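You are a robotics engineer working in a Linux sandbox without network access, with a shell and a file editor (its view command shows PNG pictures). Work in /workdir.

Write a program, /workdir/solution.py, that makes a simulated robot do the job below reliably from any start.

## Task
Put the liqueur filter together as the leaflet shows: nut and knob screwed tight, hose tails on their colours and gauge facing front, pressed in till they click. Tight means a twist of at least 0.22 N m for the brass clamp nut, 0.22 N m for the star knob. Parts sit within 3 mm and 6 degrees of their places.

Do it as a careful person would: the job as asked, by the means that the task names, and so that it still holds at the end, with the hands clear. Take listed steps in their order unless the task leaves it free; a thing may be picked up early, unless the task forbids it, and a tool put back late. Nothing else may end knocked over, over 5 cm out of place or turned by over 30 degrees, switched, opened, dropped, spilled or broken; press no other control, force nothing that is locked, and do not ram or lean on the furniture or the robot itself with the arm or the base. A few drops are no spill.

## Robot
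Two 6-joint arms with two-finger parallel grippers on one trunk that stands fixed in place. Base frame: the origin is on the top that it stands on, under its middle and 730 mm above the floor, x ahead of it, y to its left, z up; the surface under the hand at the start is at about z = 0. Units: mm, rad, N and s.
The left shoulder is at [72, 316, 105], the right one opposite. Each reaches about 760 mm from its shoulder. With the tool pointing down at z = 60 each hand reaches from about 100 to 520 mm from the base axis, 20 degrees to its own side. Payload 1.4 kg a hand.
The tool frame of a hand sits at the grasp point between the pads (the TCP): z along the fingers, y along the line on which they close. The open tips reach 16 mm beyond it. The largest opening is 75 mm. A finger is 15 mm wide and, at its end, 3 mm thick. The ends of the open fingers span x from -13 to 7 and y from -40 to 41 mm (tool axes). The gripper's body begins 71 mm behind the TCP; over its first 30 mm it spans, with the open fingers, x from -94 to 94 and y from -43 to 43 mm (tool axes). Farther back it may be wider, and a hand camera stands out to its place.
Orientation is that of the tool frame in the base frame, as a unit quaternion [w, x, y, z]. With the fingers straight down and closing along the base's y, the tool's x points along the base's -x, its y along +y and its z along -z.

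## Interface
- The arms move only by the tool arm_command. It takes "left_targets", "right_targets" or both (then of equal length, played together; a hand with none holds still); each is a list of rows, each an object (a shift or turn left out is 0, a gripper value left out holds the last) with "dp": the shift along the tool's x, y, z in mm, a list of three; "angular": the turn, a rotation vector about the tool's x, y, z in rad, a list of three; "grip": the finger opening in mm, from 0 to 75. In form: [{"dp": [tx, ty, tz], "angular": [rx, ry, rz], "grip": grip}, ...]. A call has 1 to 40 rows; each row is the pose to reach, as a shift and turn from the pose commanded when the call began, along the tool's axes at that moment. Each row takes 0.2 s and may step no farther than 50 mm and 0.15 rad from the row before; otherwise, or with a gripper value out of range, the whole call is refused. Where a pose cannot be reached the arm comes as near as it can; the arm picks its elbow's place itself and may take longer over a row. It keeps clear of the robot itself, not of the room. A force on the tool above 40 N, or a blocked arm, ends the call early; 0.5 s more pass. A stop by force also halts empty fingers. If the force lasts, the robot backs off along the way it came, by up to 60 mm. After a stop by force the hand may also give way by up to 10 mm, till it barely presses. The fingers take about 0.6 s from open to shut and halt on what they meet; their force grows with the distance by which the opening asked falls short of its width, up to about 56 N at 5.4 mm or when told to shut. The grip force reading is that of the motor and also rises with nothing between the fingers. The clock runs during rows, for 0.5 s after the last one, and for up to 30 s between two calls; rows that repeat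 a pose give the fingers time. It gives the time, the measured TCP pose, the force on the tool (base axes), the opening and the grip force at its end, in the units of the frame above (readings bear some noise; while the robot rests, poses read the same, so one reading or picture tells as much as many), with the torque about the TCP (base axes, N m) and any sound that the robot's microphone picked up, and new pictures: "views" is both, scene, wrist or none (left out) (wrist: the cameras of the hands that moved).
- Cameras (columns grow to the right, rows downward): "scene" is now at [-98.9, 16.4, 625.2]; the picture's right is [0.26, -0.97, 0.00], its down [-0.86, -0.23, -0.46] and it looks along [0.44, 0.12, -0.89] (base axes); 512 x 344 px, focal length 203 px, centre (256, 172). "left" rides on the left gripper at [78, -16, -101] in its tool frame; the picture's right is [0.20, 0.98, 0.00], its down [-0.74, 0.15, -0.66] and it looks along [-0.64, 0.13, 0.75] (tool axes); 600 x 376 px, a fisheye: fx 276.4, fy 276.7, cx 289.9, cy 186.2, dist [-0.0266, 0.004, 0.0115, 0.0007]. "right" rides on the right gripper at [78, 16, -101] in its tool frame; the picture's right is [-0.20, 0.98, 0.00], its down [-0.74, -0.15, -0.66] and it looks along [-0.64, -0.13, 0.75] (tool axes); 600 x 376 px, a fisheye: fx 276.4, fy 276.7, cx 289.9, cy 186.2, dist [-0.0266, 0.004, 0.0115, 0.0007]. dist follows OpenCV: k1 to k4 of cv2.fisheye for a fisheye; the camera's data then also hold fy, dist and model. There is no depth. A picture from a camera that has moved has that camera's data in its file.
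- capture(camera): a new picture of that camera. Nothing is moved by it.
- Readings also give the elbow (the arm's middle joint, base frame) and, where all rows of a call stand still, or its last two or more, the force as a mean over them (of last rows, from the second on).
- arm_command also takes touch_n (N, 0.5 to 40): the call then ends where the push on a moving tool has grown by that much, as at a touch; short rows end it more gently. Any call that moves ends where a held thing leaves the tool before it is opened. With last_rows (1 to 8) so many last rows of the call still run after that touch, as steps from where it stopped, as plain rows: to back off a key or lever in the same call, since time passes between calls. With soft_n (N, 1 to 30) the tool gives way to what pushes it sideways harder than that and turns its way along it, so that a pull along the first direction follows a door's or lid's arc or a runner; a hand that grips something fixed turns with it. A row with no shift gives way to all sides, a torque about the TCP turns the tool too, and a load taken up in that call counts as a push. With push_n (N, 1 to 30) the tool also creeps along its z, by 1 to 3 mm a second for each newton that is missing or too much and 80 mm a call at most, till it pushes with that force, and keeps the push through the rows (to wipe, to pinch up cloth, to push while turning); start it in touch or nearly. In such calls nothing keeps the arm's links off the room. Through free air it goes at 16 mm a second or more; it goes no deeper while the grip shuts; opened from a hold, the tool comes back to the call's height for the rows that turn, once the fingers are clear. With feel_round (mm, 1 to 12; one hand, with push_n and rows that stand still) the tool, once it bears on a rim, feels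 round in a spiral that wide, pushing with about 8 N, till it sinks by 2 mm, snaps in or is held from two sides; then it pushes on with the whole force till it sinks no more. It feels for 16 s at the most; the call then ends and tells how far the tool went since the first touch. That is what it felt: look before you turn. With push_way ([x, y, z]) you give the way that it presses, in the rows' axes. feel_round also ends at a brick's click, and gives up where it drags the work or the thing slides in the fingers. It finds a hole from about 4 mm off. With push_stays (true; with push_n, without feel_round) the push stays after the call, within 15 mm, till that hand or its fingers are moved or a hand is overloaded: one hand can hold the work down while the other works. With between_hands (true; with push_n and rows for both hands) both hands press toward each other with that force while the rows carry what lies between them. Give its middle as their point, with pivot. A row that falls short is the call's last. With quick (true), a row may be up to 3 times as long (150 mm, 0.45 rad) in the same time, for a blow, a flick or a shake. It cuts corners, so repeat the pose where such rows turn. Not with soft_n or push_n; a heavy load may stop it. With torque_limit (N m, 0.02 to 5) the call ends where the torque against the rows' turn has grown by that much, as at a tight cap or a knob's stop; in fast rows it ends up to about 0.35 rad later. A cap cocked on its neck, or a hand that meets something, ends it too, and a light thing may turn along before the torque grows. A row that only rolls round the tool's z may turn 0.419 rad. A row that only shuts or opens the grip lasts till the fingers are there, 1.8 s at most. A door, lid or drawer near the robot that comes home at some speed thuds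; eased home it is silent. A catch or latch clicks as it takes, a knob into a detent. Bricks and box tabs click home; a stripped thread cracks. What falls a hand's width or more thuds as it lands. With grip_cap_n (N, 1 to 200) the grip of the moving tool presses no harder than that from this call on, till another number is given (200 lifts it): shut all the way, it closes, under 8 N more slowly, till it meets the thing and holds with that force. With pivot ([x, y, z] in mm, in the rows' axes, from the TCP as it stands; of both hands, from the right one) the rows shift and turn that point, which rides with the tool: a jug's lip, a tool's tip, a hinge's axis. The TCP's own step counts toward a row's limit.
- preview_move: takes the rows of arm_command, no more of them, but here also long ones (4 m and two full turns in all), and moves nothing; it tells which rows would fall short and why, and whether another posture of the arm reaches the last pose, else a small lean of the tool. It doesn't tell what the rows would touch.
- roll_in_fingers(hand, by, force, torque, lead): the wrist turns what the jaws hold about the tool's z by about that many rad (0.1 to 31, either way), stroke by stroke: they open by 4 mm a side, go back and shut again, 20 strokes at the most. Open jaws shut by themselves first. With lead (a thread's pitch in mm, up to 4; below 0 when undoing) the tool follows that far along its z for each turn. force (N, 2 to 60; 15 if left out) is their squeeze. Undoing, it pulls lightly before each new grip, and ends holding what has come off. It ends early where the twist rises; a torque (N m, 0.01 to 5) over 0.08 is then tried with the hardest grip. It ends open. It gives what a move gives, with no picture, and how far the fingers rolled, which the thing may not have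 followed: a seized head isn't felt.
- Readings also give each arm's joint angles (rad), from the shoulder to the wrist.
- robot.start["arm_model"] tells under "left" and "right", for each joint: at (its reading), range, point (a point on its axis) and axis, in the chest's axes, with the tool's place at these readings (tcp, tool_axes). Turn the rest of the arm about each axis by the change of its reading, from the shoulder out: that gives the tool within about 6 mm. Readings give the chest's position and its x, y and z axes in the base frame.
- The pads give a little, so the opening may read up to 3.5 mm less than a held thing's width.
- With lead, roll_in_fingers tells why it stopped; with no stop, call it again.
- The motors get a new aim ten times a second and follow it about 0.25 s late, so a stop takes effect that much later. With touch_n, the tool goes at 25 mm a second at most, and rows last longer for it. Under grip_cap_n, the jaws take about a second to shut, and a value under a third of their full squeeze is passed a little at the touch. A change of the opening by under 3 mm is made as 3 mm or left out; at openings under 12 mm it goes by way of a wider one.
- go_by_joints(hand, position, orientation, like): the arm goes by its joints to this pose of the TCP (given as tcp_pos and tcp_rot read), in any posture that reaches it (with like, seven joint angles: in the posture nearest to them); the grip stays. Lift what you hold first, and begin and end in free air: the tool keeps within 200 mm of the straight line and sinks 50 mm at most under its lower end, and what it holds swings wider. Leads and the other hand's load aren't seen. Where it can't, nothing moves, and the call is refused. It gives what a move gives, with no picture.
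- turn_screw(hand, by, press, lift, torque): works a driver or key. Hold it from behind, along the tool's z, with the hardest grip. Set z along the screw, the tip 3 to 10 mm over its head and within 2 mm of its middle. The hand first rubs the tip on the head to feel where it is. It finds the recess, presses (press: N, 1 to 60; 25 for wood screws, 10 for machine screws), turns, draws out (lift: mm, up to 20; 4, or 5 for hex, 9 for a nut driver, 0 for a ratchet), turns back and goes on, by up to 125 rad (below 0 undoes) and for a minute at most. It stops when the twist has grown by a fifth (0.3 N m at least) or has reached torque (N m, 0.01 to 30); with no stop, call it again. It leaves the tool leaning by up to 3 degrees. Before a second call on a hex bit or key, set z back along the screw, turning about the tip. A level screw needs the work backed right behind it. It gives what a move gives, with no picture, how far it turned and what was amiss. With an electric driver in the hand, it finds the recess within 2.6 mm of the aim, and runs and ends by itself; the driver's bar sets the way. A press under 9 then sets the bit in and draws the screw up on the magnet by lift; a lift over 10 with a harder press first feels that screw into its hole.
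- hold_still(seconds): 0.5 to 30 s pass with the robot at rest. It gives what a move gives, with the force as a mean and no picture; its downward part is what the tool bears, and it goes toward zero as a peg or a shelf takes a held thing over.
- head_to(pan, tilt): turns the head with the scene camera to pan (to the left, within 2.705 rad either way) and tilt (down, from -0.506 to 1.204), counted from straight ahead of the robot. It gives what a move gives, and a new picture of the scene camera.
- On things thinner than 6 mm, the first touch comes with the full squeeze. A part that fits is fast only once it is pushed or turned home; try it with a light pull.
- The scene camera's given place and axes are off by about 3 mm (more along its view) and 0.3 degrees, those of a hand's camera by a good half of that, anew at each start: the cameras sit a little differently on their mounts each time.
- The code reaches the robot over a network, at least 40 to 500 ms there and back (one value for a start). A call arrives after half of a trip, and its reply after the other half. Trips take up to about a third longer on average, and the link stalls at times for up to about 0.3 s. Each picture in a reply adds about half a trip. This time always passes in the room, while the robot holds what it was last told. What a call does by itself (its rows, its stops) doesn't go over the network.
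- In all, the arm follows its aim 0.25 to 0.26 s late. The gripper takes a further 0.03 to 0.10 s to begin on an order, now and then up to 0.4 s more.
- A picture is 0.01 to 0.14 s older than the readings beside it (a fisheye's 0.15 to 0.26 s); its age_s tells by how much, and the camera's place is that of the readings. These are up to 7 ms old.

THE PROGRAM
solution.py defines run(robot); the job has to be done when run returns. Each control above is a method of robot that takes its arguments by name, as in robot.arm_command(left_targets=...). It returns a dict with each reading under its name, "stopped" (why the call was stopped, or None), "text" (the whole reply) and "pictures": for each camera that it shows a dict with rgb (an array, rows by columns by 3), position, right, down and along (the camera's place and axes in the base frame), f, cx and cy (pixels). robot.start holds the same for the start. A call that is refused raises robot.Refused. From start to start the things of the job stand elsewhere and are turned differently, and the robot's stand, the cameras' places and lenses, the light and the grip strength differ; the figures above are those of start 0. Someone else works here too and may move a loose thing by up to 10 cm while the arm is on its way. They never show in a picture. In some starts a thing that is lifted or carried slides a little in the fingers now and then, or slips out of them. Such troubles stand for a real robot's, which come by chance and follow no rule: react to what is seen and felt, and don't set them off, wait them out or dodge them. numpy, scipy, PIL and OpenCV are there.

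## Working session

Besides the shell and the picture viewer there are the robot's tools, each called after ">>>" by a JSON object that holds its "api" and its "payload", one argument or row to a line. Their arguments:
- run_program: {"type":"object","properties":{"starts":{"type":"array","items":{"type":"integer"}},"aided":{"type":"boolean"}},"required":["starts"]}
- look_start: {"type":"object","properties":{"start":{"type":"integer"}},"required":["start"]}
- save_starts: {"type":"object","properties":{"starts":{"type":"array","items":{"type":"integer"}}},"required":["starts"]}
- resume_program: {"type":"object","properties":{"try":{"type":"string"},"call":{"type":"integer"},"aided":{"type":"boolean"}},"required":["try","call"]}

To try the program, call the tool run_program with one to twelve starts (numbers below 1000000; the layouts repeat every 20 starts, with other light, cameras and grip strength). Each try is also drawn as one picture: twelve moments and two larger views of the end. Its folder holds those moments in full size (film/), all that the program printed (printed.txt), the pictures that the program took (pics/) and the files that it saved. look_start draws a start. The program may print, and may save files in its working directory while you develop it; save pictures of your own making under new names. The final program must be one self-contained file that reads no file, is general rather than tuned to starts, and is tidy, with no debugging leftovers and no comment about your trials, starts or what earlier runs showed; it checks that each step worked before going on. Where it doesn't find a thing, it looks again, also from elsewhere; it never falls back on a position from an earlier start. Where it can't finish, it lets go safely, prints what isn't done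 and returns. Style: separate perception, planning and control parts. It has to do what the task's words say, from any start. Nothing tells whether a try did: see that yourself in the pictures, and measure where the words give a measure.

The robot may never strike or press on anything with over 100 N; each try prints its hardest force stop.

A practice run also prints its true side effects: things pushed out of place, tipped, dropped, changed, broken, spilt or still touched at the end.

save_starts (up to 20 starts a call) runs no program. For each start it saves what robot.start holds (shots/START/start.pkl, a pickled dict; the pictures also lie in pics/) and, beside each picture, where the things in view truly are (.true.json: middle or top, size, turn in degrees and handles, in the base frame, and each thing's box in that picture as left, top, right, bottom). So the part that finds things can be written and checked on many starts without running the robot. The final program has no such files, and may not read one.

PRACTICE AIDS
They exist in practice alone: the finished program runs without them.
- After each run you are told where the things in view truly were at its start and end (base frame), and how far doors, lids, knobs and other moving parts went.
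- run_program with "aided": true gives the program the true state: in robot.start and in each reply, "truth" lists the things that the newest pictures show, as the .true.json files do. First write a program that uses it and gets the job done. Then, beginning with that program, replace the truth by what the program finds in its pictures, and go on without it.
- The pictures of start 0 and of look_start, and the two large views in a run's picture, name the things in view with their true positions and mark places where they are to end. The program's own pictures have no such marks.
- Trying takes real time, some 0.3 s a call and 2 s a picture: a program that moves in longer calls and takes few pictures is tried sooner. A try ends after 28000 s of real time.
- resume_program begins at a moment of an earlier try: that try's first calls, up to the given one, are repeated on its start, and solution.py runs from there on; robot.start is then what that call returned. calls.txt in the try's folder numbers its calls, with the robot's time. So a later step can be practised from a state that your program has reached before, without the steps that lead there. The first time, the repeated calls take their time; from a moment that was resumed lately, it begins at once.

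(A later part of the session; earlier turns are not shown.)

```bash
cd /workdir; cat src/e_control.py src/f_scout.py
```

```text
from d_planning import *
# ======================================================================================
# Control
# ======================================================================================


class Link:
    """The robot's calls and its newest readings."""

    def __init__(self, robot):
        self.robot, self.start = robot, robot.start
        self.readings, self.clicks = dict(robot.start), 0

    def call(self, name, **arguments):
        reply = getattr(self.robot, name)(**arguments)
        self.readings.update(reply)
        self.clicks += any(sound in str(reply.get("heard")) for sound in ("snap", "click"))
        return reply


class Arm:
    """Moves one hand. Joint angles and poses are the true ones, as far as they are known."""

    FRICTION = vec(4.5, 10, 10, 7, 5.5, 5.5) * 1e-3
    DITHER = vec(12, 24, 24, 16, 13, 14) * 1e-3
    FADE = (1.1, 0.93, 0.77, 0.62, 0.48, 0.35, 0.22)
    STIFFNESS = vec(78, 80, 80, 12, 10, 10) * 1e3
    BACKLASH = vec(3.0, 0.5, 0.5, 0.5, 2.2, 1.0) * 1e-3

    def __init__(self, link, hand):
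        self.link, self.hand, self.side = link, hand, 1 if hand == "left" else -1
        start = link.readings
        self.model = self.chain = Chain(start["arm_model"][hand], vec(*start["chest position"]))
        self.offset, self.way, self.sag = np.zeros((3, 6))
        self.aim, self.push = self.read_pose, np.zeros(3)
        self.given_mount = self.mount = self.aim.inv @ camera_pose(start["pictures"][hand])
        self.load = self.other = self.parking = None
        self.held_width = 0.0

    def correct(self, offset, shift):
        start = self.link.start
        self.chain = Chain(start["arm_model"][self.hand], vec(*start["chest position"]) + shift)
        self.offset = offset

    def reading(self, name):
        return self.link.readings[f"{self.hand}_{name}"]

    @property
    def read_pose(self):
        w, x, y, z = self.reading("tcp_rot")
        return Pose(self.reading("tcp_pos"), Rotation.from_quat([x, y, z, w]).as_matrix())

    @property
    def width(self):
        return float(self.reading("grip_width"))

    @property
    def q(self):
        return self.true_joints(self.read_pose)

    @property
    def pose(self):
        return self.chain.pose(self.q)

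    def true_joints(self, read_pose):
        q = self.model.solve(read_pose)
        if q is None:
            q = np.delete(self.reading("joint angles"), 2)
        return q + self.offset - self.BACKLASH * self.way

    def room(self, q):
        return self.chain.room(q - self.offset)

    def joints(self, pose, spare=0.03):
        """The joint angles for a pose, or None if it is out of reach."""
        q = self.chain.solve(pose)
        return q if q is not None and self.room(q) >= spare else None

    def call(self, name, **arguments):
        """One of the robot's own routines, after which the commanded pose is set anew."""
        reply = self.link.call(name, hand=self.hand, **arguments)
        self.resync()
        return reply

    def resync(self):
        self.aim, self.push = self.read_pose, np.zeros(3)
        try:
            self.link.call("go_by_joints", hand=self.hand, position=list(self.reading("tcp_pos")),
                           orientation=list(self.reading("tcp_rot")),
                           like=list(self.reading("joint angles")))
        except self.link.robot.Refused:
            pass

    def send(self, aims, grip=None, **options):
        """Sends commanded poses as rows. The reply tells under "short" if the arm fell short."""
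        chain = [self.aim]
        for aim in aims:
            last, step = chain[-1], aim.minus(chain[-1])
            count = int(max(norm(step[:3]) / 48, norm(step[3:]) / 0.145)) + 1
            chain += [last.toward(aim, (i + 1) / count) for i in range(count)]
        for first in range(1, len(chain), 40):
            batch, rows = chain[first:first + 40], []
            for aim in batch:
                step = self.aim.inv @ aim
                rows.append({"dp": step.p.tolist(), "angular": rotvec(step.R).tolist()})
            if grip is not None:
                rows[0]["grip"] = float(np.clip(grip, 0, 75))
            final = first + 40 >= len(chain)
            extra = {k: v for k, v in options.items() if final or k != "views"}
            reply = self.link.call("arm_command", **{self.hand + "_targets": rows}, **extra)
            self.aim = batch[-1]
            reply["short"] = bool(reply["stopped"]) or any("out of reach" in key for key in reply)
            if reply["short"] or {"push_n", "soft_n"} & set(options):
                self.resync()
                break
        return reply

    def give(self, q, force):
        """How far each joint yields when the tool pushes with a force."""
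        return force @ self.chain.jacobian(q)[:3] / self.STIFFNESS

    def rocking(self, q):
        """The dither's swing of each joint, signed so that the fingertips stay as still as they can."""
        swings = self.DITHER * np.array([(1, *signs) for signs in product((1, -1), repeat=5)])
        tips = self.chain.jacobian(q, self.chain.pose(q)(UP * 20))[:3]
        return swings[np.linalg.norm(swings @ tips.T, axis=1).argmin()]

    def follow(self, path, pace=35.0, rest=0, push=(0, 0, 0), dither=False, **options):
        """Follows joint waypoints at a pace in mm per row.

        Each joint is led by what it gives under the force with which the tool is to push at the
        end, and by its friction. A dither that fades at the end frees the joints of friction instead.
        """
        path = np.array([self.q, *path])
        poses = [self.chain.pose(q) for q in path]
        steps = np.array([b.minus(a) for a, b in zip(poses, poses[1:])])
        lengths = np.maximum(np.linalg.norm(steps[:, :3], axis=1), np.linalg.norm(steps[:, 3:], axis=1) * 280)
        along, growth = np.r_[0, np.cumsum(lengths + 1e-6)], vec(*push) - self.push
        rows = int(max(along[-1] / pace, norm(growth) / 3)) + 1
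        shares = np.r_[0.35, np.arange(1, rows), rows - 0.35, rows] / rows if rows > 1 else np.ones(1)
        swings = np.zeros(len(shares))
        if dither:
            swings = np.repeat([0.75] * (rows // 2) + list(self.FADE) + [0], 2)[:-1]
            swings *= (-1) ** (np.arange(len(swings))[::-1] + 1 >> 1)
            shares = np.minimum(np.arange(1, len(swings) + 1) / rows, 1)
        aims, last, rocking = [], path[0], self.rocking(path[-1])
        for share, swung in zip(shares, swings):
            q = vec(*[np.interp(share * along[-1], along, angles) for angles in path.T])
            self.way = np.where(np.abs(q - last) > 6e-4, np.sign(q - last), self.way) * (not dither)
            wanted = q - self.offset + (self.FRICTION + self.BACKLASH) * self.way + self.sag + rocking * swung
            wanted += self.give(q, self.push + growth * share)
            aims.append(self.model.pose(np.clip(wanted, self.chain.low + 0.004, self.chain.high - 0.004)))
            last = q
        self.push = vec(*push)
        return self.send(aims + aims[-1:] * rest, **options)

    def line(self, goal, pace=15.0, **options):
        """Moves the tool straight to a pose."""
        path = straight(self, self.pose, goal)
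        if path is None:
            raise Trouble("a straight move is out of reach")
        return self.follow(path, pace, **options)

    def settle(self, goal, tolerance=1.0, tries=2, pace=8.0, **options):
        """Moves straight to a pose in free air and learns how far the arm sags there."""
        for _ in range(tries):
            reply = self.line(goal, pace, dither=True, **options)
            if reply["short"]:
                break
            self.sag = np.clip(self.sag + 0.85 * (self.chain.solve(goal) - self.q), -0.035, 0.035)
            if norm(self.pose(UP * 20) - goal(UP * 20)) <= tolerance:
                break
        return reply

    def stir(self, pose, radius, sink, **options):
        """Moves the tool level through a pose's middle, in ever new directions, while it slowly sinks to it."""
        ends = [spin(UP, 49 * (i // 2)) @ EX * radius * (-1) ** ((i + 1) // 2) + UP * sink * (1 - i / 35) for i in range(36)]
        path = [self.chain.solve(pose.shifted(end)) for end in ends + [0 * UP]]
        return self.follow([q for q in path if q is not None], 0.8 * radius, rest=1, **options)

    def stay(self, rows=1, **options):
        return self.send([self.aim] * rows, **options)

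    def view(self, reply=None):
        """The hand camera's picture from a reply, or a new one, with the camera at its true place."""
        reply = reply or self.link.call("capture", camera=self.hand)
        picture = reply["pictures"][self.hand]
        return self.view_at(picture, self.true_joints(camera_pose(picture) @ self.given_mount.inv) - self.offset, self.width)

    def view_at(self, picture, angles, width=75):
        tool = self.chain.pose(angles + self.offset)
        return View(picture, tool @ self.mount, [(hand_shape(self.hand, round(width)), tool)], tool, self, angles)

    def squeeze(self, force):
        return self.stay(grip=0, grip_cap_n=force)

    @property
    def is_full(self):
        return self.width > max(self.held_width - 8, 2)

    def holds(self):
        """Whether the load is still between the pads."""
        self.squeeze(self.load.kind.squeeze)
        return self.is_full

    def release(self, opening):
        self.stay(grip=opening)
        self.load, self.sag = None, np.zeros(6)

    def carry(self, pose, pace, **options):
        """Takes the load straight to a pose."""
        reply = self.line(pose @ self.load.pose.inv, pace, **options)
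        if reply["short"]:
            raise Trouble(f"the hand with the {self.load.kind.name} was stopped")
        return reply

    def gives_to_pull(self, force):
        """Whether the load follows a light pull upward. The first pull only takes up the slack."""
        self.follow([self.q], push=UP * force)
        height = self.pose.p[2]
        self.follow([self.q], push=UP * force)
        rise = self.pose.p[2] - height
        note("rise", rise)
        self.relax()
        return rise > 2

    def relax(self):
        """Takes back any push and stays where the tool is."""
        return self.follow([self.q])

    def haul(self, goal):
        """Draws a gripped thing over the table, taking a part of its weight."""
        pull, lift = unit(flat(goal.p - self.pose.p)) * 9, UP * 8
        self.follow([self.q], push=pull + lift)
        for _ in range(int(norm(goal.p - self.pose.p) / 35) + 2):
            rest = flat(goal.p - self.pose.p)
            if norm(rest) < 8:
                break
            stage = goal.shifted(unit(rest) * min(0, 40 - norm(rest)))
            if self.line(stage, 10, push=pull + lift, rest=1)["short"]:
                return
            note("haul", pull, self.pose.minus(stage) * DEG, self.width, self.reading("ft_force"))
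            if norm(flat(stage.p - self.pose.p)) > 25:
                break
            pull = pull + 0.3 * flat(stage.p - self.pose.p)
            pull *= min(1, 24 / norm(pull))
        self.relax()
from e_control import *
# ======================================================================================
# Moving about and looking
# ======================================================================================


class Mover:
    """Moves the arms among the known things."""

    def __init__(self, robot):
        self.link, self.world = Link(robot), World()
        self.arms = [Arm(self.link, hand) for hand in HANDS]
        self.arms[0].other, self.arms[1].other = self.arms[::-1]
        self.choose_parking()

    def choose_parking(self):
        for arm in self.arms:
            arm.parking = parking(self.world, arm)

    def raise_arms(self):
        for arm in self.arms:
            high = raised(arm, arm.q, 200)
            arm.follow([*np.linspace(arm.q, high, 5)[1:], *np.linspace(high, arm.parking, 12)[1:]], grip=75)

    def travel(self, arm, goal, grip=None, picture=True):
        """Takes the arm to a posture by a free way. Gives the last reply."""
        if goal is None:
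            raise Trouble("a place is out of reach")
        space, width = Space(self.world, arm), max(arm.width, grip or 0)
        stops = space.route(arm.q, goal, width, arm.load)
        tight = [space.gap(q, width, arm.load) < 27 for q in stops]
        path = []
        for i in range(1, len(stops)):
            path += list(np.linspace(stops[i - 1], stops[i], 13)[1:])
            last = i == len(stops) - 1
            if last or any(tight[i - 1:i + 2]):
                near = len(path) == 12 and norm(arm.chain.pose(stops[i]).p - arm.pose.p) < 90
                options = {"rest": 1, "views": "wrist"} if last and picture else {}
                reply, path = arm.follow(path, 20 if near else 35, grip=grip, **options), []
                if reply["short"]:
                    note("short", reply["stopped"], [k for k in reply if "reach" in k])
                    raise Trouble(f"the {arm.hand} arm was stopped on its way")
        return reply

    def park(self, arm):
        if np.abs(arm.parking - arm.q).max() > 0.06:
            self.travel(arm, arm.parking, picture=False)

    def withdraw(self, arm, distance=45):
        """Takes the open hand away from what it has let go. Gives the reply, with a picture."""
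        return arm.follow(Space(self.world, arm).way_out(arm.width, distance), 15, rest=1, views="wrist")


class Scout(Mover):
    """Finds out where things are and keeps the world up to date."""

    FAR, NEAR = (230, 205, 19), (165, 170, 0)
    INNER = ((-85, NEAR), (-30, NEAR), (-35, FAR), (0, FAR))
    OUTER = ((35, FAR), (30, NEAR), (85, NEAR), (125, NEAR))
    ROUND_THE_FOOT = [(azimuth, (165, 165, 0, roll)) for azimuth, roll in ((-85, 95), (-25, 95), (35, 95), (35, -95), (95, -95))]

    def __init__(self, robot):
        super().__init__(robot)
        self.earlier = None

    def look(self, arm, reply=None, without=None):
        """A hand camera's view, in which the mounted parts hide other things."""
        view = arm.view(reply)
        view.blockers += [(part.kind.shape, part.pose) for part in self.world.parts if part.mounted and part is not without]
        return view

    def look_from(self, arm, azimuth, reach, height, pitch, roll=0):
        """The view from a place around an arm's foot, as a list that is empty if it cannot get there."""
        postures = (arm.joints(radial_pose(arm, azimuth, reach, height, pitch + lean, roll * arm.side)) for lean in (0, 3, 6, 9))
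        q = next((q for q in postures if q is not None), None)
        if q is None or arm.load or Space(self.world, arm, other_parked=True).gap(q, 75) < 12:
            return []
        self.park(arm.other)
        try:
            return [self.look(arm, self.travel(arm, q, 75))]
        except NoWay:
            return []

    def look_round(self, stations, aside=0):
        return [view for arm in self.arms for azimuth, place in stations
                for view in self.look_from(arm, arm.side * (azimuth + aside), *place)]

    def look_at(self, place, asides=(0,)):
        """Views of a place on the table from the nearer arm."""
        arm = min(self.arms, key=lambda arm: norm(flat(place) - arm.chain.foot))
        azimuth, reach = heading(place - arm.chain.foot), norm(flat(place) - arm.chain.foot)
        stations = [(max(reach - 30, 150), 170, 0)] * (reach < 320) + [(np.clip(reach - 128, 170, 440), 205, 19)]
        views = []
        for aside in asides:
            views += next(filter(None, (self.look_from(arm, azimuth + aside, *station) for station in stations)), [])
        return views

    def head_view(self, pan):
        picture = self.link.call("head_to", pan=pan, tilt=1.05)["pictures"]["scene"]
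        return View(picture, camera_pose(picture))

    def overview(self):
        """The head's view of the table, with the outlines of the parked arms and the known parts."""
        for arm in self.arms:
            self.park(arm)
        view = self.head_view(0)
        view.outlines = [part.pose(part.kind.shape.hull) for part in self.world.parts]
        view.outlines += [outline for arm in self.arms for outline in arm_outlines(arm)]
        return view

    def locate_base(self):
        """The base's pose as the head's camera has it, or None."""
        for pan in (0, 0.3, -0.3, 0.6, -0.6):
            seen = find_base(self.head_view(pan), self.world.assembly(), self.world.base)
            if seen:
                note("located", seen.support, seen.pose.p, seen.pose.yaw)
                return Pose(flat(seen.pose.p), spin(UP, seen.pose.yaw))
        return None

    def study_base(self, arm):
        """Views of the base with the wrist in several postures. They also tell the camera's true place."""
        base = self.world.base
        azimuth, reach, views = heading(base.p - arm.chain.foot), min(norm(base.p - arm.chain.foot), 470), []
        for aside, back, height, pitch, roll in ((0, 90, 215, 22, 0), (14, 130, 210, 19, -30), (-10, 40, 225, 29, 25)):
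            q = arm.joints(radial_pose(arm, azimuth + aside, reach - back, height, pitch, -roll))
            if q is not None:
                views.append(arm.view(self.travel(arm, q)))
        self.park(arm)
        arm.mount = camera_mount(arm.hand, arm.given_mount, [View(self.link.start["pictures"][arm.hand], Pose()), *views])
        return [arm.view_at(view.picture, view.angles) for view in views]

    def calibrate(self, views, reach, marks=()):
        """Finds the arms' joint errors from views of the base and of landmarks. Gives the views set right."""
        rolls = range(-(reach // 4), reach // 4 + 1, 2)
        sightings = [(view, view.seek(BASE, self.world.base, spread(30, 30, 8, 8), reach, rolls)) for view in views]
        sightings = [(view, seen) for view, seen in sightings if seen.support > 0.55 and seen.share > 0.5]
        note("cal", [(view.arm.hand[0], round(seen.support, 2)) for view, seen in sightings], len(marks))
        if {view.arm for view, _ in sightings} != set(self.arms):
            raise Trouble("a hand's camera did not find the base")
        errors, self.world.base = arm_errors(self.arms, sightings, self.world.base, marks)
        for arm, error in errors.items():
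            note("errors", np.degrees(error[0]), error[1])
            arm.correct(*error)
        return [view.arm.view_at(view.picture, view.angles) for view in views]

    def missing(self, kind):
        """How many parts of a kind are not accounted for."""
        return kind.count - sum(part.kind is kind for part in self.world.parts + [a.load for a in self.arms if a.load])

    def take_stock(self, views, kinds, rays=()):
        """Adds the missing parts that some views show. Once the work has begun, they may have fallen."""
        world = self.world
        for view in views:
            view.blockers.append((BASE, world.base))
        for kind in kinds:
            if self.missing(kind) > 0:
                things, doubts = world.things() + PLATES, [place for other, place in world.doubts if other is kind]
                guesses = guesses_after_fall(views, kind, things, world.base, self.earlier, rays) if self.earlier else ()
                found = inventory(views, kind, things, self.missing(kind), guesses, doubts)
                note("found", kind.name, [(part.middle, round(part.pose.tilt)) for part in found])
                world.parts += found

    def survey(self):
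        """Finds the base, the boards and the parts, and calibrates the arms on them."""
        world = self.world
        world.base = self.locate_base()
        if not world.base:
            raise Trouble("the filter's base is nowhere to be seen")
        views = self.calibrate([view for arm in self.arms for view in self.study_base(arm)], 32)
        views += self.look_round(self.INNER)
        world.add_boards(find_boards(views, []))
        self.choose_parking()
        views += self.look_round(self.OUTER)
        views = self.calibrate(views, 16, landmarks(views))
        for view in views:
            keep(view)
        self.take_stock(views, KINDS)
        world.add_boards(find_boards(views, world.parts))
        self.choose_parking()
        for kind in KINDS:
            self.search(kind)

    def search(self, kind, near=None):
        """Looks for a missing part: where the table has changed, near a place, on the base and then all over."""
        left = self.missing(kind) - 1
        if left < 0:
            return
        rays = changes(self.earlier, self.overview())[:3] if self.earlier else []
        places = [self.earlier.at_height(ray, SPOT_HEIGHT) for ray in rays] + [near] * (near is not None)
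        note("changes", places)
        looks = [partial(self.look_at, place, (-14, 14)) for place in places]
        looks += [partial(self.look_round, self.INNER + self.OUTER, 14), partial(self.look_at, self.world.base.p, (-14, 5, 21)),
                  partial(self.look_round, self.ROUND_THE_FOOT), partial(self.look_round, self.INNER + self.OUTER, -14)]
        for look in takewhile(lambda _: self.missing(kind) > left, looks):
            views = look()
            for view in views[:3]:
                keep(view)
            self.take_stock(views, [kind], rays)

    def see_base(self, view, reach=14):
        """The base's pose as a hand camera has it, or as it was known if too little of it is in sight."""
        base = self.world.base
        _, start = view.slide(BASE, base, reach)
        seen = view.fit(BASE, start, spread(6, 2, 0.4, 2), (8, 6, 5, 4, 3, 2, 2), base)
        note("base", round(seen.support, 2), round(seen.share, 2), seen.count, seen.pose.minus(base) * DEG)
        keep(view, [(BASE, seen.pose)])
        if seen.share < 0.15 and (seen.support < 0.65 or seen.count < 25):
            return base
        if seen.support < 0.42:
            raise Trouble("the base is not where it was")
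        self.world.move_base(seen.pose)
        return seen.pose

    def see_part(self, view, part, reach):
        """Looks for a loose part where it should be, or else nearby, and updates its pose."""
        kind, before = part.kind, part.pose
        seen = track(view, part, before, reach, not self.world.on_bare_table(part))
        if seen.score < 0.6 or before.tilt > 45 and reach > 8:
            for other in find_parts(view, kind, self.world.things(part) + PLATES, part.middle)[:1]:
                seen = other if other.score > seen.score + 0.04 else seen
        note("see", kind.name, seen.score, seen.support, seen.share, seen.pose.minus(before) * DEG)
        keep(view, [(kind.shape, seen.pose)])
        if not seen.score and seen.support < 0.65:
            self.world.doubts.append((kind, part.middle))
            raise self.world.lose(part, "the camera does not find")
        part.pose = like(part, seen.pose)
        moved = part.pose.minus(before)
        if norm(moved[:3]) > 12 or norm(moved[3:]) > 0.25:
            raise self.world.lose(part, "something has moved")

    def see_load(self, arm, view):
        """Measures how the held part sits in the hand; tells whether it is there."""
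        load = arm.load
        seen = track_load(view, load)
        pose = view.tool.inv @ seen.pose
        note("load", seen.support, seen.share, pose.minus(load.pose) * DEG)
        keep(view, [(load.kind.shape, seen.pose)])
        found = seen.support > 0.75 * load.kind.support and arm.is_full
        if found:
            load.pose = like(load, pose)
        return found

    def aim(self, arm, reply, seat):
        """Measures the load and the base in one view; gives a seat on the base as that view has it."""
        view, load = self.look(arm, reply), arm.load
        if not self.see_load(arm, view):
            raise Trouble(f"the {load.kind.name} has slid in the hand")
        held = [(load.kind.shape, view.tool @ load.pose)] * (load.kind is not BOWL)
        view.blockers += held
        base = self.see_base(view)
        if load.kind is KNOB:
            view.blockers = view.blockers[:1] + held
            _, start = view.slide(NECK, base, 8, 1)
            neck = view.fit(NECK, start, spread(4, 2, 0.1, 0.1), (4, 3, 2, 2), base)
            note("neck", neck.support, neck.share, neck.pose(seat.p) - base(seat.p))
            keep(view, [(NECK, neck.pose)])
            base = neck.pose if neck.support > 0.45 else base
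        return base @ seat

    def is_seated(self, view, part):
        """Whether a view shows a part that counts as mounted at its place on the base."""
        seat = self.world.base.inv @ part.pose
        view.blockers.append((part.kind.shape, part.pose))
        expected = self.see_base(view) @ seat
        view.blockers.pop()
        seen = refit(view, part.kind, expected, spread(1.5, 0.7, 0.5, 5), 4)
        off = seen.pose.minus(expected)
        colour = view.agreement(part.kind, seen.pose) if part.kind.colours else 1.0
        note("seated", colour, seen.support, seen.share, off * DEG)
        keep(view, [(part.kind.shape, seen.pose)])
        return seen.support > 0.4 and colour > (0.45 if part.kind in STACK else 0.2) and norm(off[:2]) < 5 and abs(off[2]) < 5
```

```bash
cd /workdir; head -c 29000 src/c_vision.py
```

```text
from b_models import *
# ======================================================================================
# Perception
# ======================================================================================


CELL, SPOT_HEIGHT = 4, 20
TABLE_X, TABLE_Y, TABLE_REACH = (-100, 540), (-760, 680), 500


@lru_cache(maxsize=None)
def table_grid(z, cell):
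    x, y = np.mgrid[TABLE_X[0]:TABLE_X[1]:cell, TABLE_Y[0]:TABLE_Y[1]:cell]
    return np.stack([x, y, np.full(x.shape, z)], -1).astype(float)


def camera_pose(picture):
    axes = np.c_[picture["right"], picture["down"], picture["along"]]
    return Pose(picture["position"], Rotation.from_matrix(axes).as_matrix())


def spread(across, height, tilt, yaw):
    """How far a pose may be off, in mm and degrees."""
    return np.r_[across, across, height, np.radians([tilt, tilt, yaw])]


@dataclass
class Sighting:
    """A fitted pose, the share of its edge points that were met, their share in sight and their number."""

    pose: Pose
    support: float = 0.0
    share: float = 0.0
    count: int = 0
    covariance: np.ndarray = None
    score: float = 0.0

    @property
    def evidence(self):
        return self.count * (self.support - 0.3)


class View:
    """A picture, the place of its camera and the known things that may hide others in it.

    A hand camera's view also has the tool's pose, and the arm with its joint angles as they read.
    """

    FISHEYE_RADIUS = 292

    def __init__(self, picture, pose, blockers=(), tool=None, arm=None, angles=None):
        self.picture, self.rgb, self.pose = picture, picture["rgb"], pose
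        self.blockers, self.tool, self.arm, self.angles = list(blockers), tool, arm, angles
        self.focal = vec(picture["f"], picture.get("fy", picture["f"]))
        self.centre = vec(picture["cx"], picture["cy"])
        self.lens, self.seen_cells, self.outlines = picture.get("dist"), {}, []

    def _stretch(self, angle):
        return np.polyval([*self.lens[::-1], 1], angle ** 2)

    def project(self, points):
        c = (points - self.pose.p) @ self.pose.R
        if self.lens is None:
            return c[..., :2] / np.maximum(c[..., 2:], 1e-3) * self.focal + self.centre
        radius = np.hypot(c[..., 0], c[..., 1]) + 1e-9
        angle = np.minimum(np.arctan2(radius, c[..., 2]), 1.6)
        return c[..., :2] * (angle * self._stretch(angle) / radius)[..., None] * self.focal + self.centre

    def rays(self, pixels):
        xy = (pixels - self.centre) / self.focal
        depth = np.ones(xy.shape[:-1])
        if self.lens is not None:
            angle = radius = np.linalg.norm(xy, axis=-1) + 1e-9
            for _ in range(5):
                angle = radius / self._stretch(angle)
            depth = radius / np.tan(angle)
        return unit(np.concatenate([xy, depth[..., None]], axis=-1)) @ self.pose.R.T

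    def framed(self, pixels):
        inside = (pixels > 3).all(-1) & (pixels < vec(*self.rgb.shape[1::-1]) - 4).all(-1)
        if self.lens is not None:
            inside &= np.linalg.norm(pixels - self.centre, axis=-1) < self.FISHEYE_RADIUS
        return inside

    def free_range(self, rays, grow=1.5):
        """How far rays go before they meet one of the blockers."""
        ranges = np.full(len(rays), 1e5)
        for shape, at in self.blockers:
            middle, radius = at(shape.ball[0]) - self.pose.p, shape.ball[1] + grow
            near = middle @ middle - np.maximum(rays @ middle, 0) ** 2 < radius ** 2
            if near.any():
                ranges[near] = np.minimum(ranges[near], shape.entry(at.inv(self.pose.p), rays[near] @ at.R, grow))
        return ranges

    def shows(self, points):
        shown = self.framed(self.project(points))
        rays = points[shown] - self.pose.p
        shown[shown] = self.free_range(unit(rays)) > np.linalg.norm(rays, axis=1)
        return shown

    def at_height(self, ray, z):
        return self.pose.p + ray * (z - self.pose.p[2]) / min(ray[2], -1e-3)

    @cached_property
    def colours(self):
        """For each named colour how much every pixel has it, with the grey table as the white point."""
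        rgb = cv2.GaussianBlur(self.rgb, (0, 0), 0.6).astype(np.float32)
        points = table_grid(0, 16).reshape(-1, 3)
        points = points[(points[:, 0] > 60) & (points[:, 0] < 450) & (np.abs(points[:, 1]) < 480)]
        columns, rows = self.project(points[self.shows(points)]).round().astype(int).T
        samples = rgb[rows, columns] if len(rows) > 120 else rgb[8:150:6, 80:-80:6].reshape(-1, 3)
        greys = samples[(samples.min(1) > 0.72 * samples.max(1)) & (samples.max(1) > 70)]
        grey = np.median(greys, axis=0) if len(greys) > 20 else np.full(3, 160, np.float32)
        grey = np.clip(grey, 0.9 * grey.mean(), 1.1 * grey.mean())
        hue, strength, value = cv2.split(cv2.cvtColor(rgb / grey, cv2.COLOR_RGB2HSV))

        def over(x, level, width):
            return np.clip((x - level) / width + 0.5, 0, 1)

        def hued(middle, half, least):
            near = 1 - over(np.abs(wrap(hue - middle)), half, 5)
            return near * over(strength, least, 0.12) * over(value, 0.15, 0.1)

        pale = 1 - over(strength, 0.22, 0.1)
        white = min(1.13, 235 / float(grey.max()))
        return {"red": hued(3, 17, 0.48), "teal": hued(178, 24, 0.28), "blue": hued(222, 16, 0.42),
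                "gold": hued(40, 13, 0.58), "yellow": hued(53, 10, 0.5), "green": hued(108, 30, 0.35),
                "wood": hued(33, 9, 0.24) * (1 - over(strength, 0.6, 0.1)),
                "white": pale * over(value, white, 0.16), "light": pale * over(value, 0.62, 0.15),
                "dark": (1 - over(strength, 0.38, 0.1)) * (1 - over(value, 0.6, 0.16))}

    def from_above(self, image, z, cell):
        """An image laid out on the table's grid as if all of it were at height z."""
        pixels = self.project(table_grid(z, cell)).astype(np.float32)
        return cv2.remap(image, pixels[..., 0], pixels[..., 1], cv2.INTER_LINEAR)

    def sees(self, z=SPOT_HEIGHT):
        """Which cells of the table's grid are in sight at a height."""
        if z not in self.seen_cells:
            points = table_grid(z, CELL)
            shown = np.linalg.norm(points - self.pose.p, axis=-1) < (1100 if self.lens is None else 520)
            shown[shown] = self.shows(points[shown])
            self.seen_cells[z] = shown.astype(np.float32)
        return self.seen_cells[z]

    def agreement(self, kind, pose):
        """How well the picture has a part's colours inside its outline, and lacks them around it.

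        No part is green, so green close by tells of a print, like that on the tea towel.
        """
        pixels = self.project(pose(kind.shape.hull))
        low, high = pixels.min(0) - 5, pixels.max(0) + 5
        pixels = low + np.mgrid[0:1:22j, 0:1:22j].reshape(2, -1).T * (high - low)
        pixels = pixels[self.framed(pixels)].round()
        if len(pixels) < 20:
            return 0.0
        rays, (columns, rows) = self.rays(pixels), pixels.astype(int).T
        solids = kind.shape.solids
        ranges = np.array([s.entry(pose.inv(self.pose.p), rays @ pose.R) for s in solids])
        met, first = np.isfinite(ranges.min(0)), ranges.argmin(0)
        clear = self.free_range(rays) > np.where(met, ranges.min(0), norm(pose.p - self.pose.p))
        scores, weights = [], []
        for i, solid in enumerate(solids):
            own = met & clear & (first == i)
            if solid.colour and own.any():
                scores.append(self.colours[solid.colour][rows[own], columns[own]].mean())
                weights.append(min(own.sum(), 25))
        around = ~met & clear
        if not scores:
            return 0.0
        spill = self.colours[kind.colours[0]][rows[around], columns[around]].mean() if around.any() else 0
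        printed = self.colours["green"][rows, columns].mean()
        return float(np.average(scores, weights=weights) - 0.5 * spill - 3 * printed)

    @cached_property
    def gradients(self):
        smooth = cv2.GaussianBlur(self.rgb.astype(np.float32), (0, 0), 0.7)
        return cv2.Sobel(smooth, -1, 1, 0, scale=1 / 8), cv2.Sobel(smooth, -1, 0, 1, scale=1 / 8)

    def visible_edges(self, shape, pose):
        """The shape's edge points that are in sight, their tangents, and what share of it they are."""
        eye = pose.inv(self.pose.p)
        points, tangents = shape.edges(eye)
        if shape.solids:
            facing = shape.entry(eye, unit(points - eye), -0.25) > np.linalg.norm(points - eye, axis=1) - 1.2
            points, tangents = points[facing], tangents[facing]
        shown = self.shows(pose(points))
        return points[shown], tangents[shown], shown.sum() / max(len(shown), 1)

    def outline(self, pose, points, tangents):
        pixels = self.project(pose(points))
        along = unit(self.project(pose(points + 0.3 * tangents)) - pixels)
        return pixels, np.c_[-along[:, 1], along[:, 0]]

    def contrast(self, pixels, normals):
        """The strength of edges across the given normals, for a row of pixels per normal."""
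        pixels = pixels.astype(np.float32)
        gx, gy = (cv2.remap(g, pixels[..., 0], pixels[..., 1], cv2.INTER_LINEAR) for g in self.gradients)
        nx, ny = normals.astype(np.float32).T[:, :, None, None]
        across, along = gx * nx + gy * ny, gy * nx - gx * ny
        return np.maximum(np.linalg.norm(across, axis=-1) - 0.7 * np.linalg.norm(along, axis=-1), 0)

    def slide(self, shape, pose, reach, step=2, most=160):
        """Moves a pose across the picture to where its edges fit best. Gives the score and the pose."""
        points, tangents, _ = self.visible_edges(shape, pose)
        if len(points) < 8:
            return 0.0, pose
        some = slice(None, None, len(points) // most + 1)
        pixels, normals = self.outline(pose, points[some], tangents[some])
        shifts = np.mgrid[-reach:reach + 1:step, -reach:reach + 1:step].reshape(2, -1).T
        strength = self.contrast(pixels[:, None] + shifts, normals)
        scores = (strength / (strength + 6)).mean(0)
        middle = pixels.mean(0)
        start, end = self.rays(middle), self.rays(middle + shifts[scores.argmax()])
        distance = norm(pose(points).mean(0) - self.pose.p)
        if reach > 12:
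            return scores.max(), pose.turned(swing(start, end), self.pose.p)
        return scores.max(), pose.shifted((end - start) * distance)

    def match(self, pose, points, tangents, span):
        """For each edge point the likeliest edge in the picture within a span, with a weight."""
        pixels, normals = self.outline(pose, points, tangents)
        offsets = np.arange(-span - 0.5, span + 0.6, 0.5)
        strength = self.contrast(pixels[:, None] + offsets[:, None] * normals[:, None], normals)
        strength = cv2.GaussianBlur(strength, (3, 1), 0)
        inner = strength[:, 1:-1]
        peaks = (inner >= strength[:, :-2]) & (inner > strength[:, 2:])
        scores = peaks * inner / (inner + 10) * np.exp(-0.5 * (offsets[1:-1] / (0.6 * span)) ** 2)
        best, rows = scores.argmax(1) + 1, np.arange(len(points))
        a, b, c = (strength[rows, best + i] for i in (-1, 0, 1))
        offset = offsets[best] + 0.25 * np.clip((a - c) / np.minimum(a - 2 * b + c, -1e-6), -1, 1)
        return pixels + offset[:, None] * normals, normals, (scores.max(1) > 0) * b * b / (b * b + 12)

    def fit(self, shape, pose, sigma, spans=(5, 4, 3, 2, 2), prior=None):
        """Fits a pose to the picture's edges, searching fewer pixels around them in each round."""
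        prior, nudges = prior or pose, vec(0.1, 0.1, 0.1, 1e-3, 1e-3, 1e-3)
        for span in spans:
            points, tangents, share = self.visible_edges(shape, pose)
            if len(points) < 8:
                return Sighting(pose)
            targets, normals, weights = self.match(pose, points, tangents, span)

            def misses(trial):
                return ((self.project(trial(points)) - targets) * normals).sum(1)

            errors = misses(pose)
            slopes = np.stack([misses(pose.stepped(n)) - errors for n in np.diag(nudges)], 1) / nudges
            step, off = np.zeros(6), pose.minus(prior)
            for _ in range(5):
                trust = 2 * weights / (1 + ((errors + slopes @ step) / (0.25 * span)) ** 2)
                covariance = np.linalg.inv(slopes.T @ (slopes * trust[:, None]) + np.diag(sigma ** -2))
                step = -covariance @ (slopes.T @ (trust * errors) + off / sigma ** 2)
            pose = pose.stepped(step)
        return Sighting(pose, float((weights * (np.abs(misses(pose)) < 1)).mean()), share, len(points), covariance)

    def seek(self, shape, pose, sigma, reach=30, rolls=(0,)):
        """Fits a pose that may be far off because the camera's place is uncertain."""
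        sight = unit(pose.p - self.pose.p)
        trials = [self.slide(shape, pose.turned(spin(sight, roll), self.pose.p), reach) for roll in rolls]
        return self.fit(shape, max(trials, key=lambda trial: trial[0])[1], sigma, (7, 6, 5, 4, 3, 2, 2))


def offsets_around(radius, cell):
    half = int(radius / cell) + 1
    x, y = np.mgrid[-half:half + 1, -half:half + 1] * float(cell)
    return np.hypot(x, y), np.arctan2(y, x)


def peaks(scores, points, apart, least, near, reach, most):
    """The grid points of the highest local maxima, optionally only those near a place."""
    tops = (scores >= cv2.dilate(scores, np.ones((apart, apart), np.uint8))) & (scores > least)
    if near is not None:
        tops &= np.linalg.norm((points - near)[..., :2], axis=-1) < reach
    return points[tops][np.argsort(-scores[tops])[:most]]


def colour_spots(view, colour, radii, z, near, reach, most):
    """Sight rays to the spots at a height that have a colour between two radii and lack it around them."""
    seen = view.sees(z)
    image = view.from_above(view.colours[colour], z, CELL) * seen
    distance, _ = offsets_around(radii[1] + 20, CELL)

    def mean(inner, outer):
        kernel = ((distance >= inner) & (distance <= outer)).astype(np.float32)
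        kernel /= kernel.sum()
        return cv2.filter2D(image, -1, kernel) / np.maximum(cv2.filter2D(seen, -1, kernel), 0.6)

    scores = cv2.GaussianBlur(mean(*radii) - 0.8 * mean(radii[1] + 8, radii[1] + 20), (0, 0), 0.7)
    points = peaks(scores, table_grid(z, CELL), 7, 0.22, near, reach, most)
    return unit(points - view.pose.p)


def neck_spots(view, near, reach, most=6):
    """Sight rays to where the circles of the clear bowl's neck and shoulder may be."""
    scores = 0
    for z, radii, weight in ((110, (5.8, 13.3), 1.0), (90, (37,), 0.7)):
        image = view.from_above(view.rgb.astype(np.float32), z, 2)
        gx, gy = cv2.Sobel(image, -1, 0, 1, scale=1 / 8), cv2.Sobel(image, -1, 1, 0, scale=1 / 8)
        energy = (gx * gx + gy * gy).sum(-1) + 30
        doubled = ((gx * gx - gy * gy).sum(-1) / energy, 2 * (gx * gy).sum(-1) / energy)
        for radius in radii:
            distance, angle = offsets_around(radius + 3, 2)
            ring = np.exp(-0.5 * ((distance - radius) / 1.2) ** 2)
            for field, wave in zip(doubled, (np.cos, np.sin)):
                scores = scores + weight * cv2.filter2D(field, -1, ring * wave(2 * angle) / ring.sum())
    points = table_grid(110, 2)
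    scores *= view.framed(view.project(points)) & (np.linalg.norm(points - view.pose.p, axis=-1) < 420)
    points = peaks(scores, points, 11, 0.6, near, reach, 3 * most)
    return unit(points[view.shows(points)][:most] - view.pose.p)


def judge(view, kind, sighting):
    """Scores a sighting; zero if the edges or the colours do not bear it out."""
    colour = view.agreement(kind, sighting.pose) if kind.colours else 0.8
    good = sighting.support >= kind.support and colour >= 0.55 and sighting.share >= 0.4
    sighting.score = good * (sighting.support + colour) / 2 * (0.8 + 0.2 * sighting.share)
    return sighting


def facing(views, kind, pose):
    """The pose or, for the gauge, its half turn: whichever has the dial where the pictures show it."""
    flipped = pose @ Pose(R=spin(UP, 180))
    lead = sum(view.agreement(kind, flipped) - view.agreement(kind, pose) for view in views if kind is GAUGE)
    return flipped if lead > 0.15 else pose


def plausibility(kind, pose):
    """Less than one for a part that would hang in the air on its side."""
    return 1.0 if pose.tilt < 20 else float(np.interp(pose(kind.shape.hull)[:, 2].min(), (11, 17), (1, 0.8)))


def refit(view, kind, pose, sigma, reach=6):
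    """Fits a part that should be close to a given pose."""
    _, start = view.slide(kind.shape, pose, reach, 1 if reach < 8 else 2)
    seen = view.fit(kind.shape, start, sigma, (4, 3, 3, 2, 2), pose)
    seen.pose = facing([view], kind, seen.pose)
    return judge(view, kind, seen)


def like(part, pose):
    """The pose, for a round part without the turn about its axis that nobody can see."""
    return Pose(pose.p, swing(part.pose.axis, pose.axis) @ part.pose.R) if part.kind.round else pose


def squared(kind, pose):
    """The pose, for a round part that is not upright turned about its axis so that its y is level."""
    if not kind.round or not 5 < pose.tilt < 175:
        return pose
    across = unit(cross(UP, pose.axis))
    return Pose(pose.p, np.c_[cross(across, pose.axis), across, pose.axis])


def track(view, part, pose, reach=10, may_lean=True):
    """Fits a part that stands or lies near a pose. It counts as upright unless a lean fits clearly better."""
    kind = part.kind
    seen = refit(view, kind, pose, spread(5, 3, 7, 10), reach)
    if seen.pose.tilt < (14 if may_lean else 25):
        erect = seen.pose.turned(swing(seen.pose.axis, UP), seen.pose(kind.shape.ball[0]))
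        standing = refit(view, kind, erect, spread(5, 3, 0.2, 10), 3)
        seen = standing if seen.pose.tilt < 7 or standing.support > seen.support - (0.07 if may_lean else 0.25) else seen
    seen.pose = like(part, seen.pose)
    seen.score *= plausibility(kind, seen.pose)
    return seen


def track_load(view, load):
    """Fits the part in the hand. It counts as unmoved unless a slide fits clearly better."""
    expected = view.tool @ load.pose
    tilt = 1.2 if load.kind in FITTINGS else 0.5
    seen = refit(view, load.kind, expected, spread(2.5, 2.5, tilt, 0.8), 5)
    if seen.support < 0.72:
        pivoted = [expected.turned(spin(view.tool.R[:, 1], angle), view.tool(PAD_POINT)) for angle in range(-42, 43, 6)]
        slid = sorted((view.slide(load.kind.shape, pose, 20) for pose in pivoted), key=lambda trial: -trial[0])
        fits = [refit(view, load.kind, pose, spread(3, 3, 4, 4), 2) for _, pose in slid[:3]]
        better = [fit for fit in fits if fit.support > seen.support + 0.12 and fit.evidence > 1.1 * seen.evidence]
        seen = max([seen] + better, key=lambda fit: fit.evidence)
    return seen


def along_ray(view, ray, rests, point):
    """Resting poses, each shifted level so that a point of the part lies on a sight ray."""
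    return [rest.shifted(view.at_height(ray, rest(point)[2]) - rest(point)) for rest in rests]


def best_fits(view, kind, guesses, reach=3):
    """The best of some guesses at a part's pose, each of which may be off by a reach in mm."""
    scale = view.focal[0] / norm(guesses[0].p - view.pose.p)
    sigma = spread(8, 4, 6 if len(guesses) < 5 else 12, 12)
    if kind.colours and reach < 8:
        matches = np.array([view.agreement(kind, guess) for guess in guesses])
        guesses = [guesses[i] for i in np.argsort(-matches)[:18] if matches[i] > 0.3]
    slid = sorted((view.slide(kind.shape, guess, int(2 + reach * scale), 1 + int(scale)) for guess in guesses),
                  key=lambda trial: -trial[0])
    spans = (5, 4, 3, 3, 2, 2) if scale > 1 else (3, 2, 2, 2)
    fits = [judge(view, kind, view.fit(kind.shape, pose, sigma, spans)) for _, pose in slid[:4 if reach < 8 else 10]]
    for fit in fits:
        fit.score *= plausibility(kind, fit.pose)
    return sorted((fit for fit in fits if fit.score), key=lambda fit: -fit.score)[:1 if kind.round else 2]


def find_parts(view, kind, things, near=None, reach=130, rests=None, floor=0.0):
    """The parts of a kind that a picture shows apart from the known things, the surest first."""
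    most, z = kind.count + 6, floor + (SPOT_HEIGHT if kind.colours else 110)
    rests = [rest.shifted(UP * floor) for rest in rests or kind.rests]
    if near is not None and kind.colours:
        near = view.at_height(unit(near - view.pose.p), z)
    rays = [ray for colour in kind.colours for ray in colour_spots(view, colour, kind.radii, z, near, reach, most)]
    found = []
    for ray in rays if kind.colours else neck_spots(view, near, reach):
        spot = view.at_height(ray, z)
        if spot[0] < TABLE_REACH and all(shape.distance(at.inv(spot[None]))[0] > 2 for shape, at in things):
            found += best_fits(view, kind, along_ray(view, ray, rests, UP * kind.middle))
    return sorted((fit for fit in found if not overlaps(kind, fit.pose, things)), key=lambda fit: -fit.score)


def overlaps(kind, pose, things):
    """Whether a part at a pose would take up the room of a known thing."""
    points = pose(kind.shape.skin)
    middle, radius = pose(kind.shape.ball[0]), kind.shape.ball[1]
    for shape, at in things:
        if norm(at(shape.ball[0]) - middle) < shape.ball[1] + radius:
            if (shape.distance(at.inv(points)) < 1).mean() > 0.2 or norm(flat(at(shape.ball[0]) - middle)) < 18:
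                return True
    return False


def changes(before, after):
    """Sight rays to where two views from one place differ, apart from what their outlines cover."""
    lights = [np.log(cv2.GaussianBlur(view.rgb.astype(np.float32), (0, 0), 0.8) + 15) for view in (before, after)]
    changed = (np.abs(lights[1] - lights[0]).max(-1) > 0.12).astype(np.float32)
    for points in before.outlines + after.outlines:
        outline = cv2.convexHull(after.project(points).round().astype(np.int32))
        cv2.fillConvexPoly(changed, outline, 0)
        cv2.polylines(changed, [outline], True, 0, 5)
    blobs = (cv2.GaussianBlur(changed, (0, 0), 2) > 0.4).astype(np.uint8)
    _, _, stats, middles = cv2.connectedComponentsWithStats(blobs)
    rays = [after.rays(middles[i]) for i in 1 + np.argsort(-stats[1:, 4]) if stats[i, 4] > 12]
    return [ray for ray in rays if after.at_height(ray, SPOT_HEIGHT)[0] < TABLE_REACH + 30]


def guesses_after_fall(views, kind, things, base, head, rays):
    """Poses in which a part may have come to rest, also on the base and along some sight rays of the head."""
    fits = []
    for view in views:
        if kind.colours:
            fits += find_parts(view, kind, things, rests=kind.falls)
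            fits += find_parts(view, kind, things, base(UP * DECK), 110, kind.falls, DECK)
        for ray in rays:
            over_base = BASE.distance(base.inv(head.at_height(ray, DECK + 10)[None]))[0] < 20
            for floor in (0, DECK)[:1 + over_base]:
                guesses = along_ray(head, ray, [fall.shifted(UP * floor) for fall in kind.falls], kind.shape.ball[0])
                if view.framed(view.project(guesses[0].p)):
                    fits += [fit for fit in best_fits(view, kind, guesses, 18) if not overlaps(kind, fit.pose, things)]
    if kind in FITTINGS:
        seats = [base @ Pose(port + UP * 4, spin(UP, yaw)) for port in PORTS.values()
                 for yaw in range(0, 1 if kind.round else 180, 20)]
        fits += [track(view, Part(kind, seat), seat) for view in views for seat in seats if not overlaps(kind, seat, things)]
    return [fit for fit in fits if fit.score]


def find_hanging(views, kind, base):
    """The disc or pad that has caught on one of the rod's shoulders, level or tipped; or None."""
    leans = [(0, 0)] + list(product((14, 28), range(0, 360, 45)))
    guesses = [base @ Pose(UP * (z - tilt / 6), spin(UP, yaw) @ spin(EY, tilt))
               for z in (SLEEVE_TOP, THREAD_TOP) for tilt, yaw in leans]
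    for view in views:
        view.blockers.append((BASE, base))
    guesses.sort(key=lambda guess: -sum(view.slide(kind.shape, guess, 4, 1)[0] for view in views))
    fits = [refit(view, kind, guess, spread(2, 2, 7, 7), 4) for view in views for guess in guesses[:4]]
    note("hanging", [(round(fit.score, 2), round(fit.support, 2), base.inv(fit.pose.p), round(fit.pose.tilt)) for fit in fits])
    best = max(fits, key=lambda fit: fit.score, default=None)
    return Part(kind, squared(kind, best.pose)) if best and best.score > 0.55 else None


def inventory(views, kind, things, count, guesses=(), doubts=()):
    """Up to so many parts of a kind that several views bear out and that are none of the known things.

    The guesses are tried besides the usual resting poses. Places in doubt count for less.
    """
    proposals = [*guesses, *(fit for view in views for fit in find_parts(view, kind, things))]
    tried, rated = [], []
    for pose in (fit.pose for fit in sorted(proposals, key=lambda fit: -fit.score)):
        middle = pose(kind.shape.ball[0])
        if any(norm(middle - p) < 12 and between(pose.axis, axis) < 25 for p, axis in tried):
            continue
        tried.append((middle, pose.axis))
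        votes = []
        for view in views:
            scale = view.focal[0] / norm(middle - view.pose.p)
            share = view.shows(pose(kind.shape.hull[::5])).mean()
            if scale > 0.5 and share > 0.6:
                votes.append((track(view, Part(kind, pose), pose, 7), (scale * share) ** 2))
        total = sum(weight for _, weight in votes)
        rating = sum(fit.score * weight for fit, weight in votes) / (total + 0.25)
        rating *= 0.7 ** sum(norm(middle - place) < 15 for place in doubts)
        note("rate", kind.name, middle, round(pose.tilt), rating, len(votes))
        if rating > 0.3:
            rated.append((rating, max(votes, key=lambda vote: vote[0].score * vote[1] ** 0.3)[0].pose))
    parts = []
    for _, pose in sorted(rated, key=lambda option: -option[0]):
        if len(parts) < count and not overlaps(kind, pose, [(kind.shape, part.pose) for part in parts]):
            parts.append(Part(kind, squared(kind, facing(views, kind, pose))))
    return parts


def find_boards(views, parts):
    """The shapes and poses of the two wooden boards, on which most of the parts lie."""
    seen = sum(view.sees() for view in views)
    wood = sum(view.from_above(view.colours["wood"], BOARD_TOP, CELL) * view.sees() for view in views)
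    wood, points = wood / np.maximum(seen, 1), table_grid(0, CELL)
    distance, angle = offsets_around(215, CELL)
    options = []
    for shape in (DISC_BOARD, BOWL_BOARD):
        half_x, half_y, _ = shape.hull.max(0)
        scores, yaws = [], np.arange(-20, 21, 2)
        for yaw in np.radians(yaws):
            out = np.maximum(distance * np.abs(np.cos(angle - yaw)) - half_x, distance * np.abs(np.sin(angle - yaw)) - half_y)
            inside, outside = (out < 0) & (out > -20), (out > 0) & (out < 20)
            scores.append(cv2.filter2D(wood, -1, inside / inside.sum() - outside / outside.sum()))
        fields = np.dstack([points, yaws[np.argmax(scores, 0)], np.max(scores, 0)])
        options.append([(found[4] + 0.04 * sum(norm(flat(part.middle - found[:3])) < 150 for part in parts),
                         shape, Pose(found[:3], spin(UP, found[3])))
                        for found in peaks(fields[..., 4], fields, 25, 0.15, None, 0, 6)])
    pairs = [pair for pair in product(*options) if norm(pair[0][2].p - pair[1][2].p) > 240]
    note("boards", [[(round(float(o[0]), 2), *o[2].p[:2].astype(int).tolist()) for o in own[:3]] for own in options])
    return [board[1:] for board in max(pairs, key=lambda pair: pair[0][0] + pair[1][0], default=())]


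def find_base(view, shape, last=None):
    """The level base that best fits a picture: where it was last, or at a pair of a bluish and a yellowish ring."""
    light = np.log(view.rgb.astype(np.float32) + 20)
    blueness = view.from_above(light[..., 2] - light[..., :2].mean(-1), DECK, 3)
    distance, _ = offsets_around(24, 3)
    ring, around = (distance > 6) & (distance < 14), (distance > 18) & (distance < 24)
    rings = cv2.filter2D(blueness, -1, ring / ring.sum() - around / around.sum())
    points = table_grid(DECK, 3)
    rings *= view.framed(view.project(points))
    span = PORTS["yellow tail"] - PORTS["blue tail"]
    trials = []
    for blue in peaks(rings, points, 7, 0.03, None, 0, 80):
        for yellow in peaks(-rings, points, 7, 0.03, blue, norm(span) + 12, 30):
            if norm(yellow - blue) > norm(span) - 12:
                R = spin(UP, heading(yellow - blue))
                trials.append(view.slide(BASE, Pose((blue + yellow) / 2 - R @ (PORTS["blue tail"] + span / 2), R), 1, 1))
    trials.sort(key=lambda trial: -trial[0])
    starts = [pose for _, pose in trials[:5]] + ([view.slide(shape, last, 3, 1)[1]] if last else [])
    fits = [view.fit(shape, Pose(flat(pose.p), pos
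```

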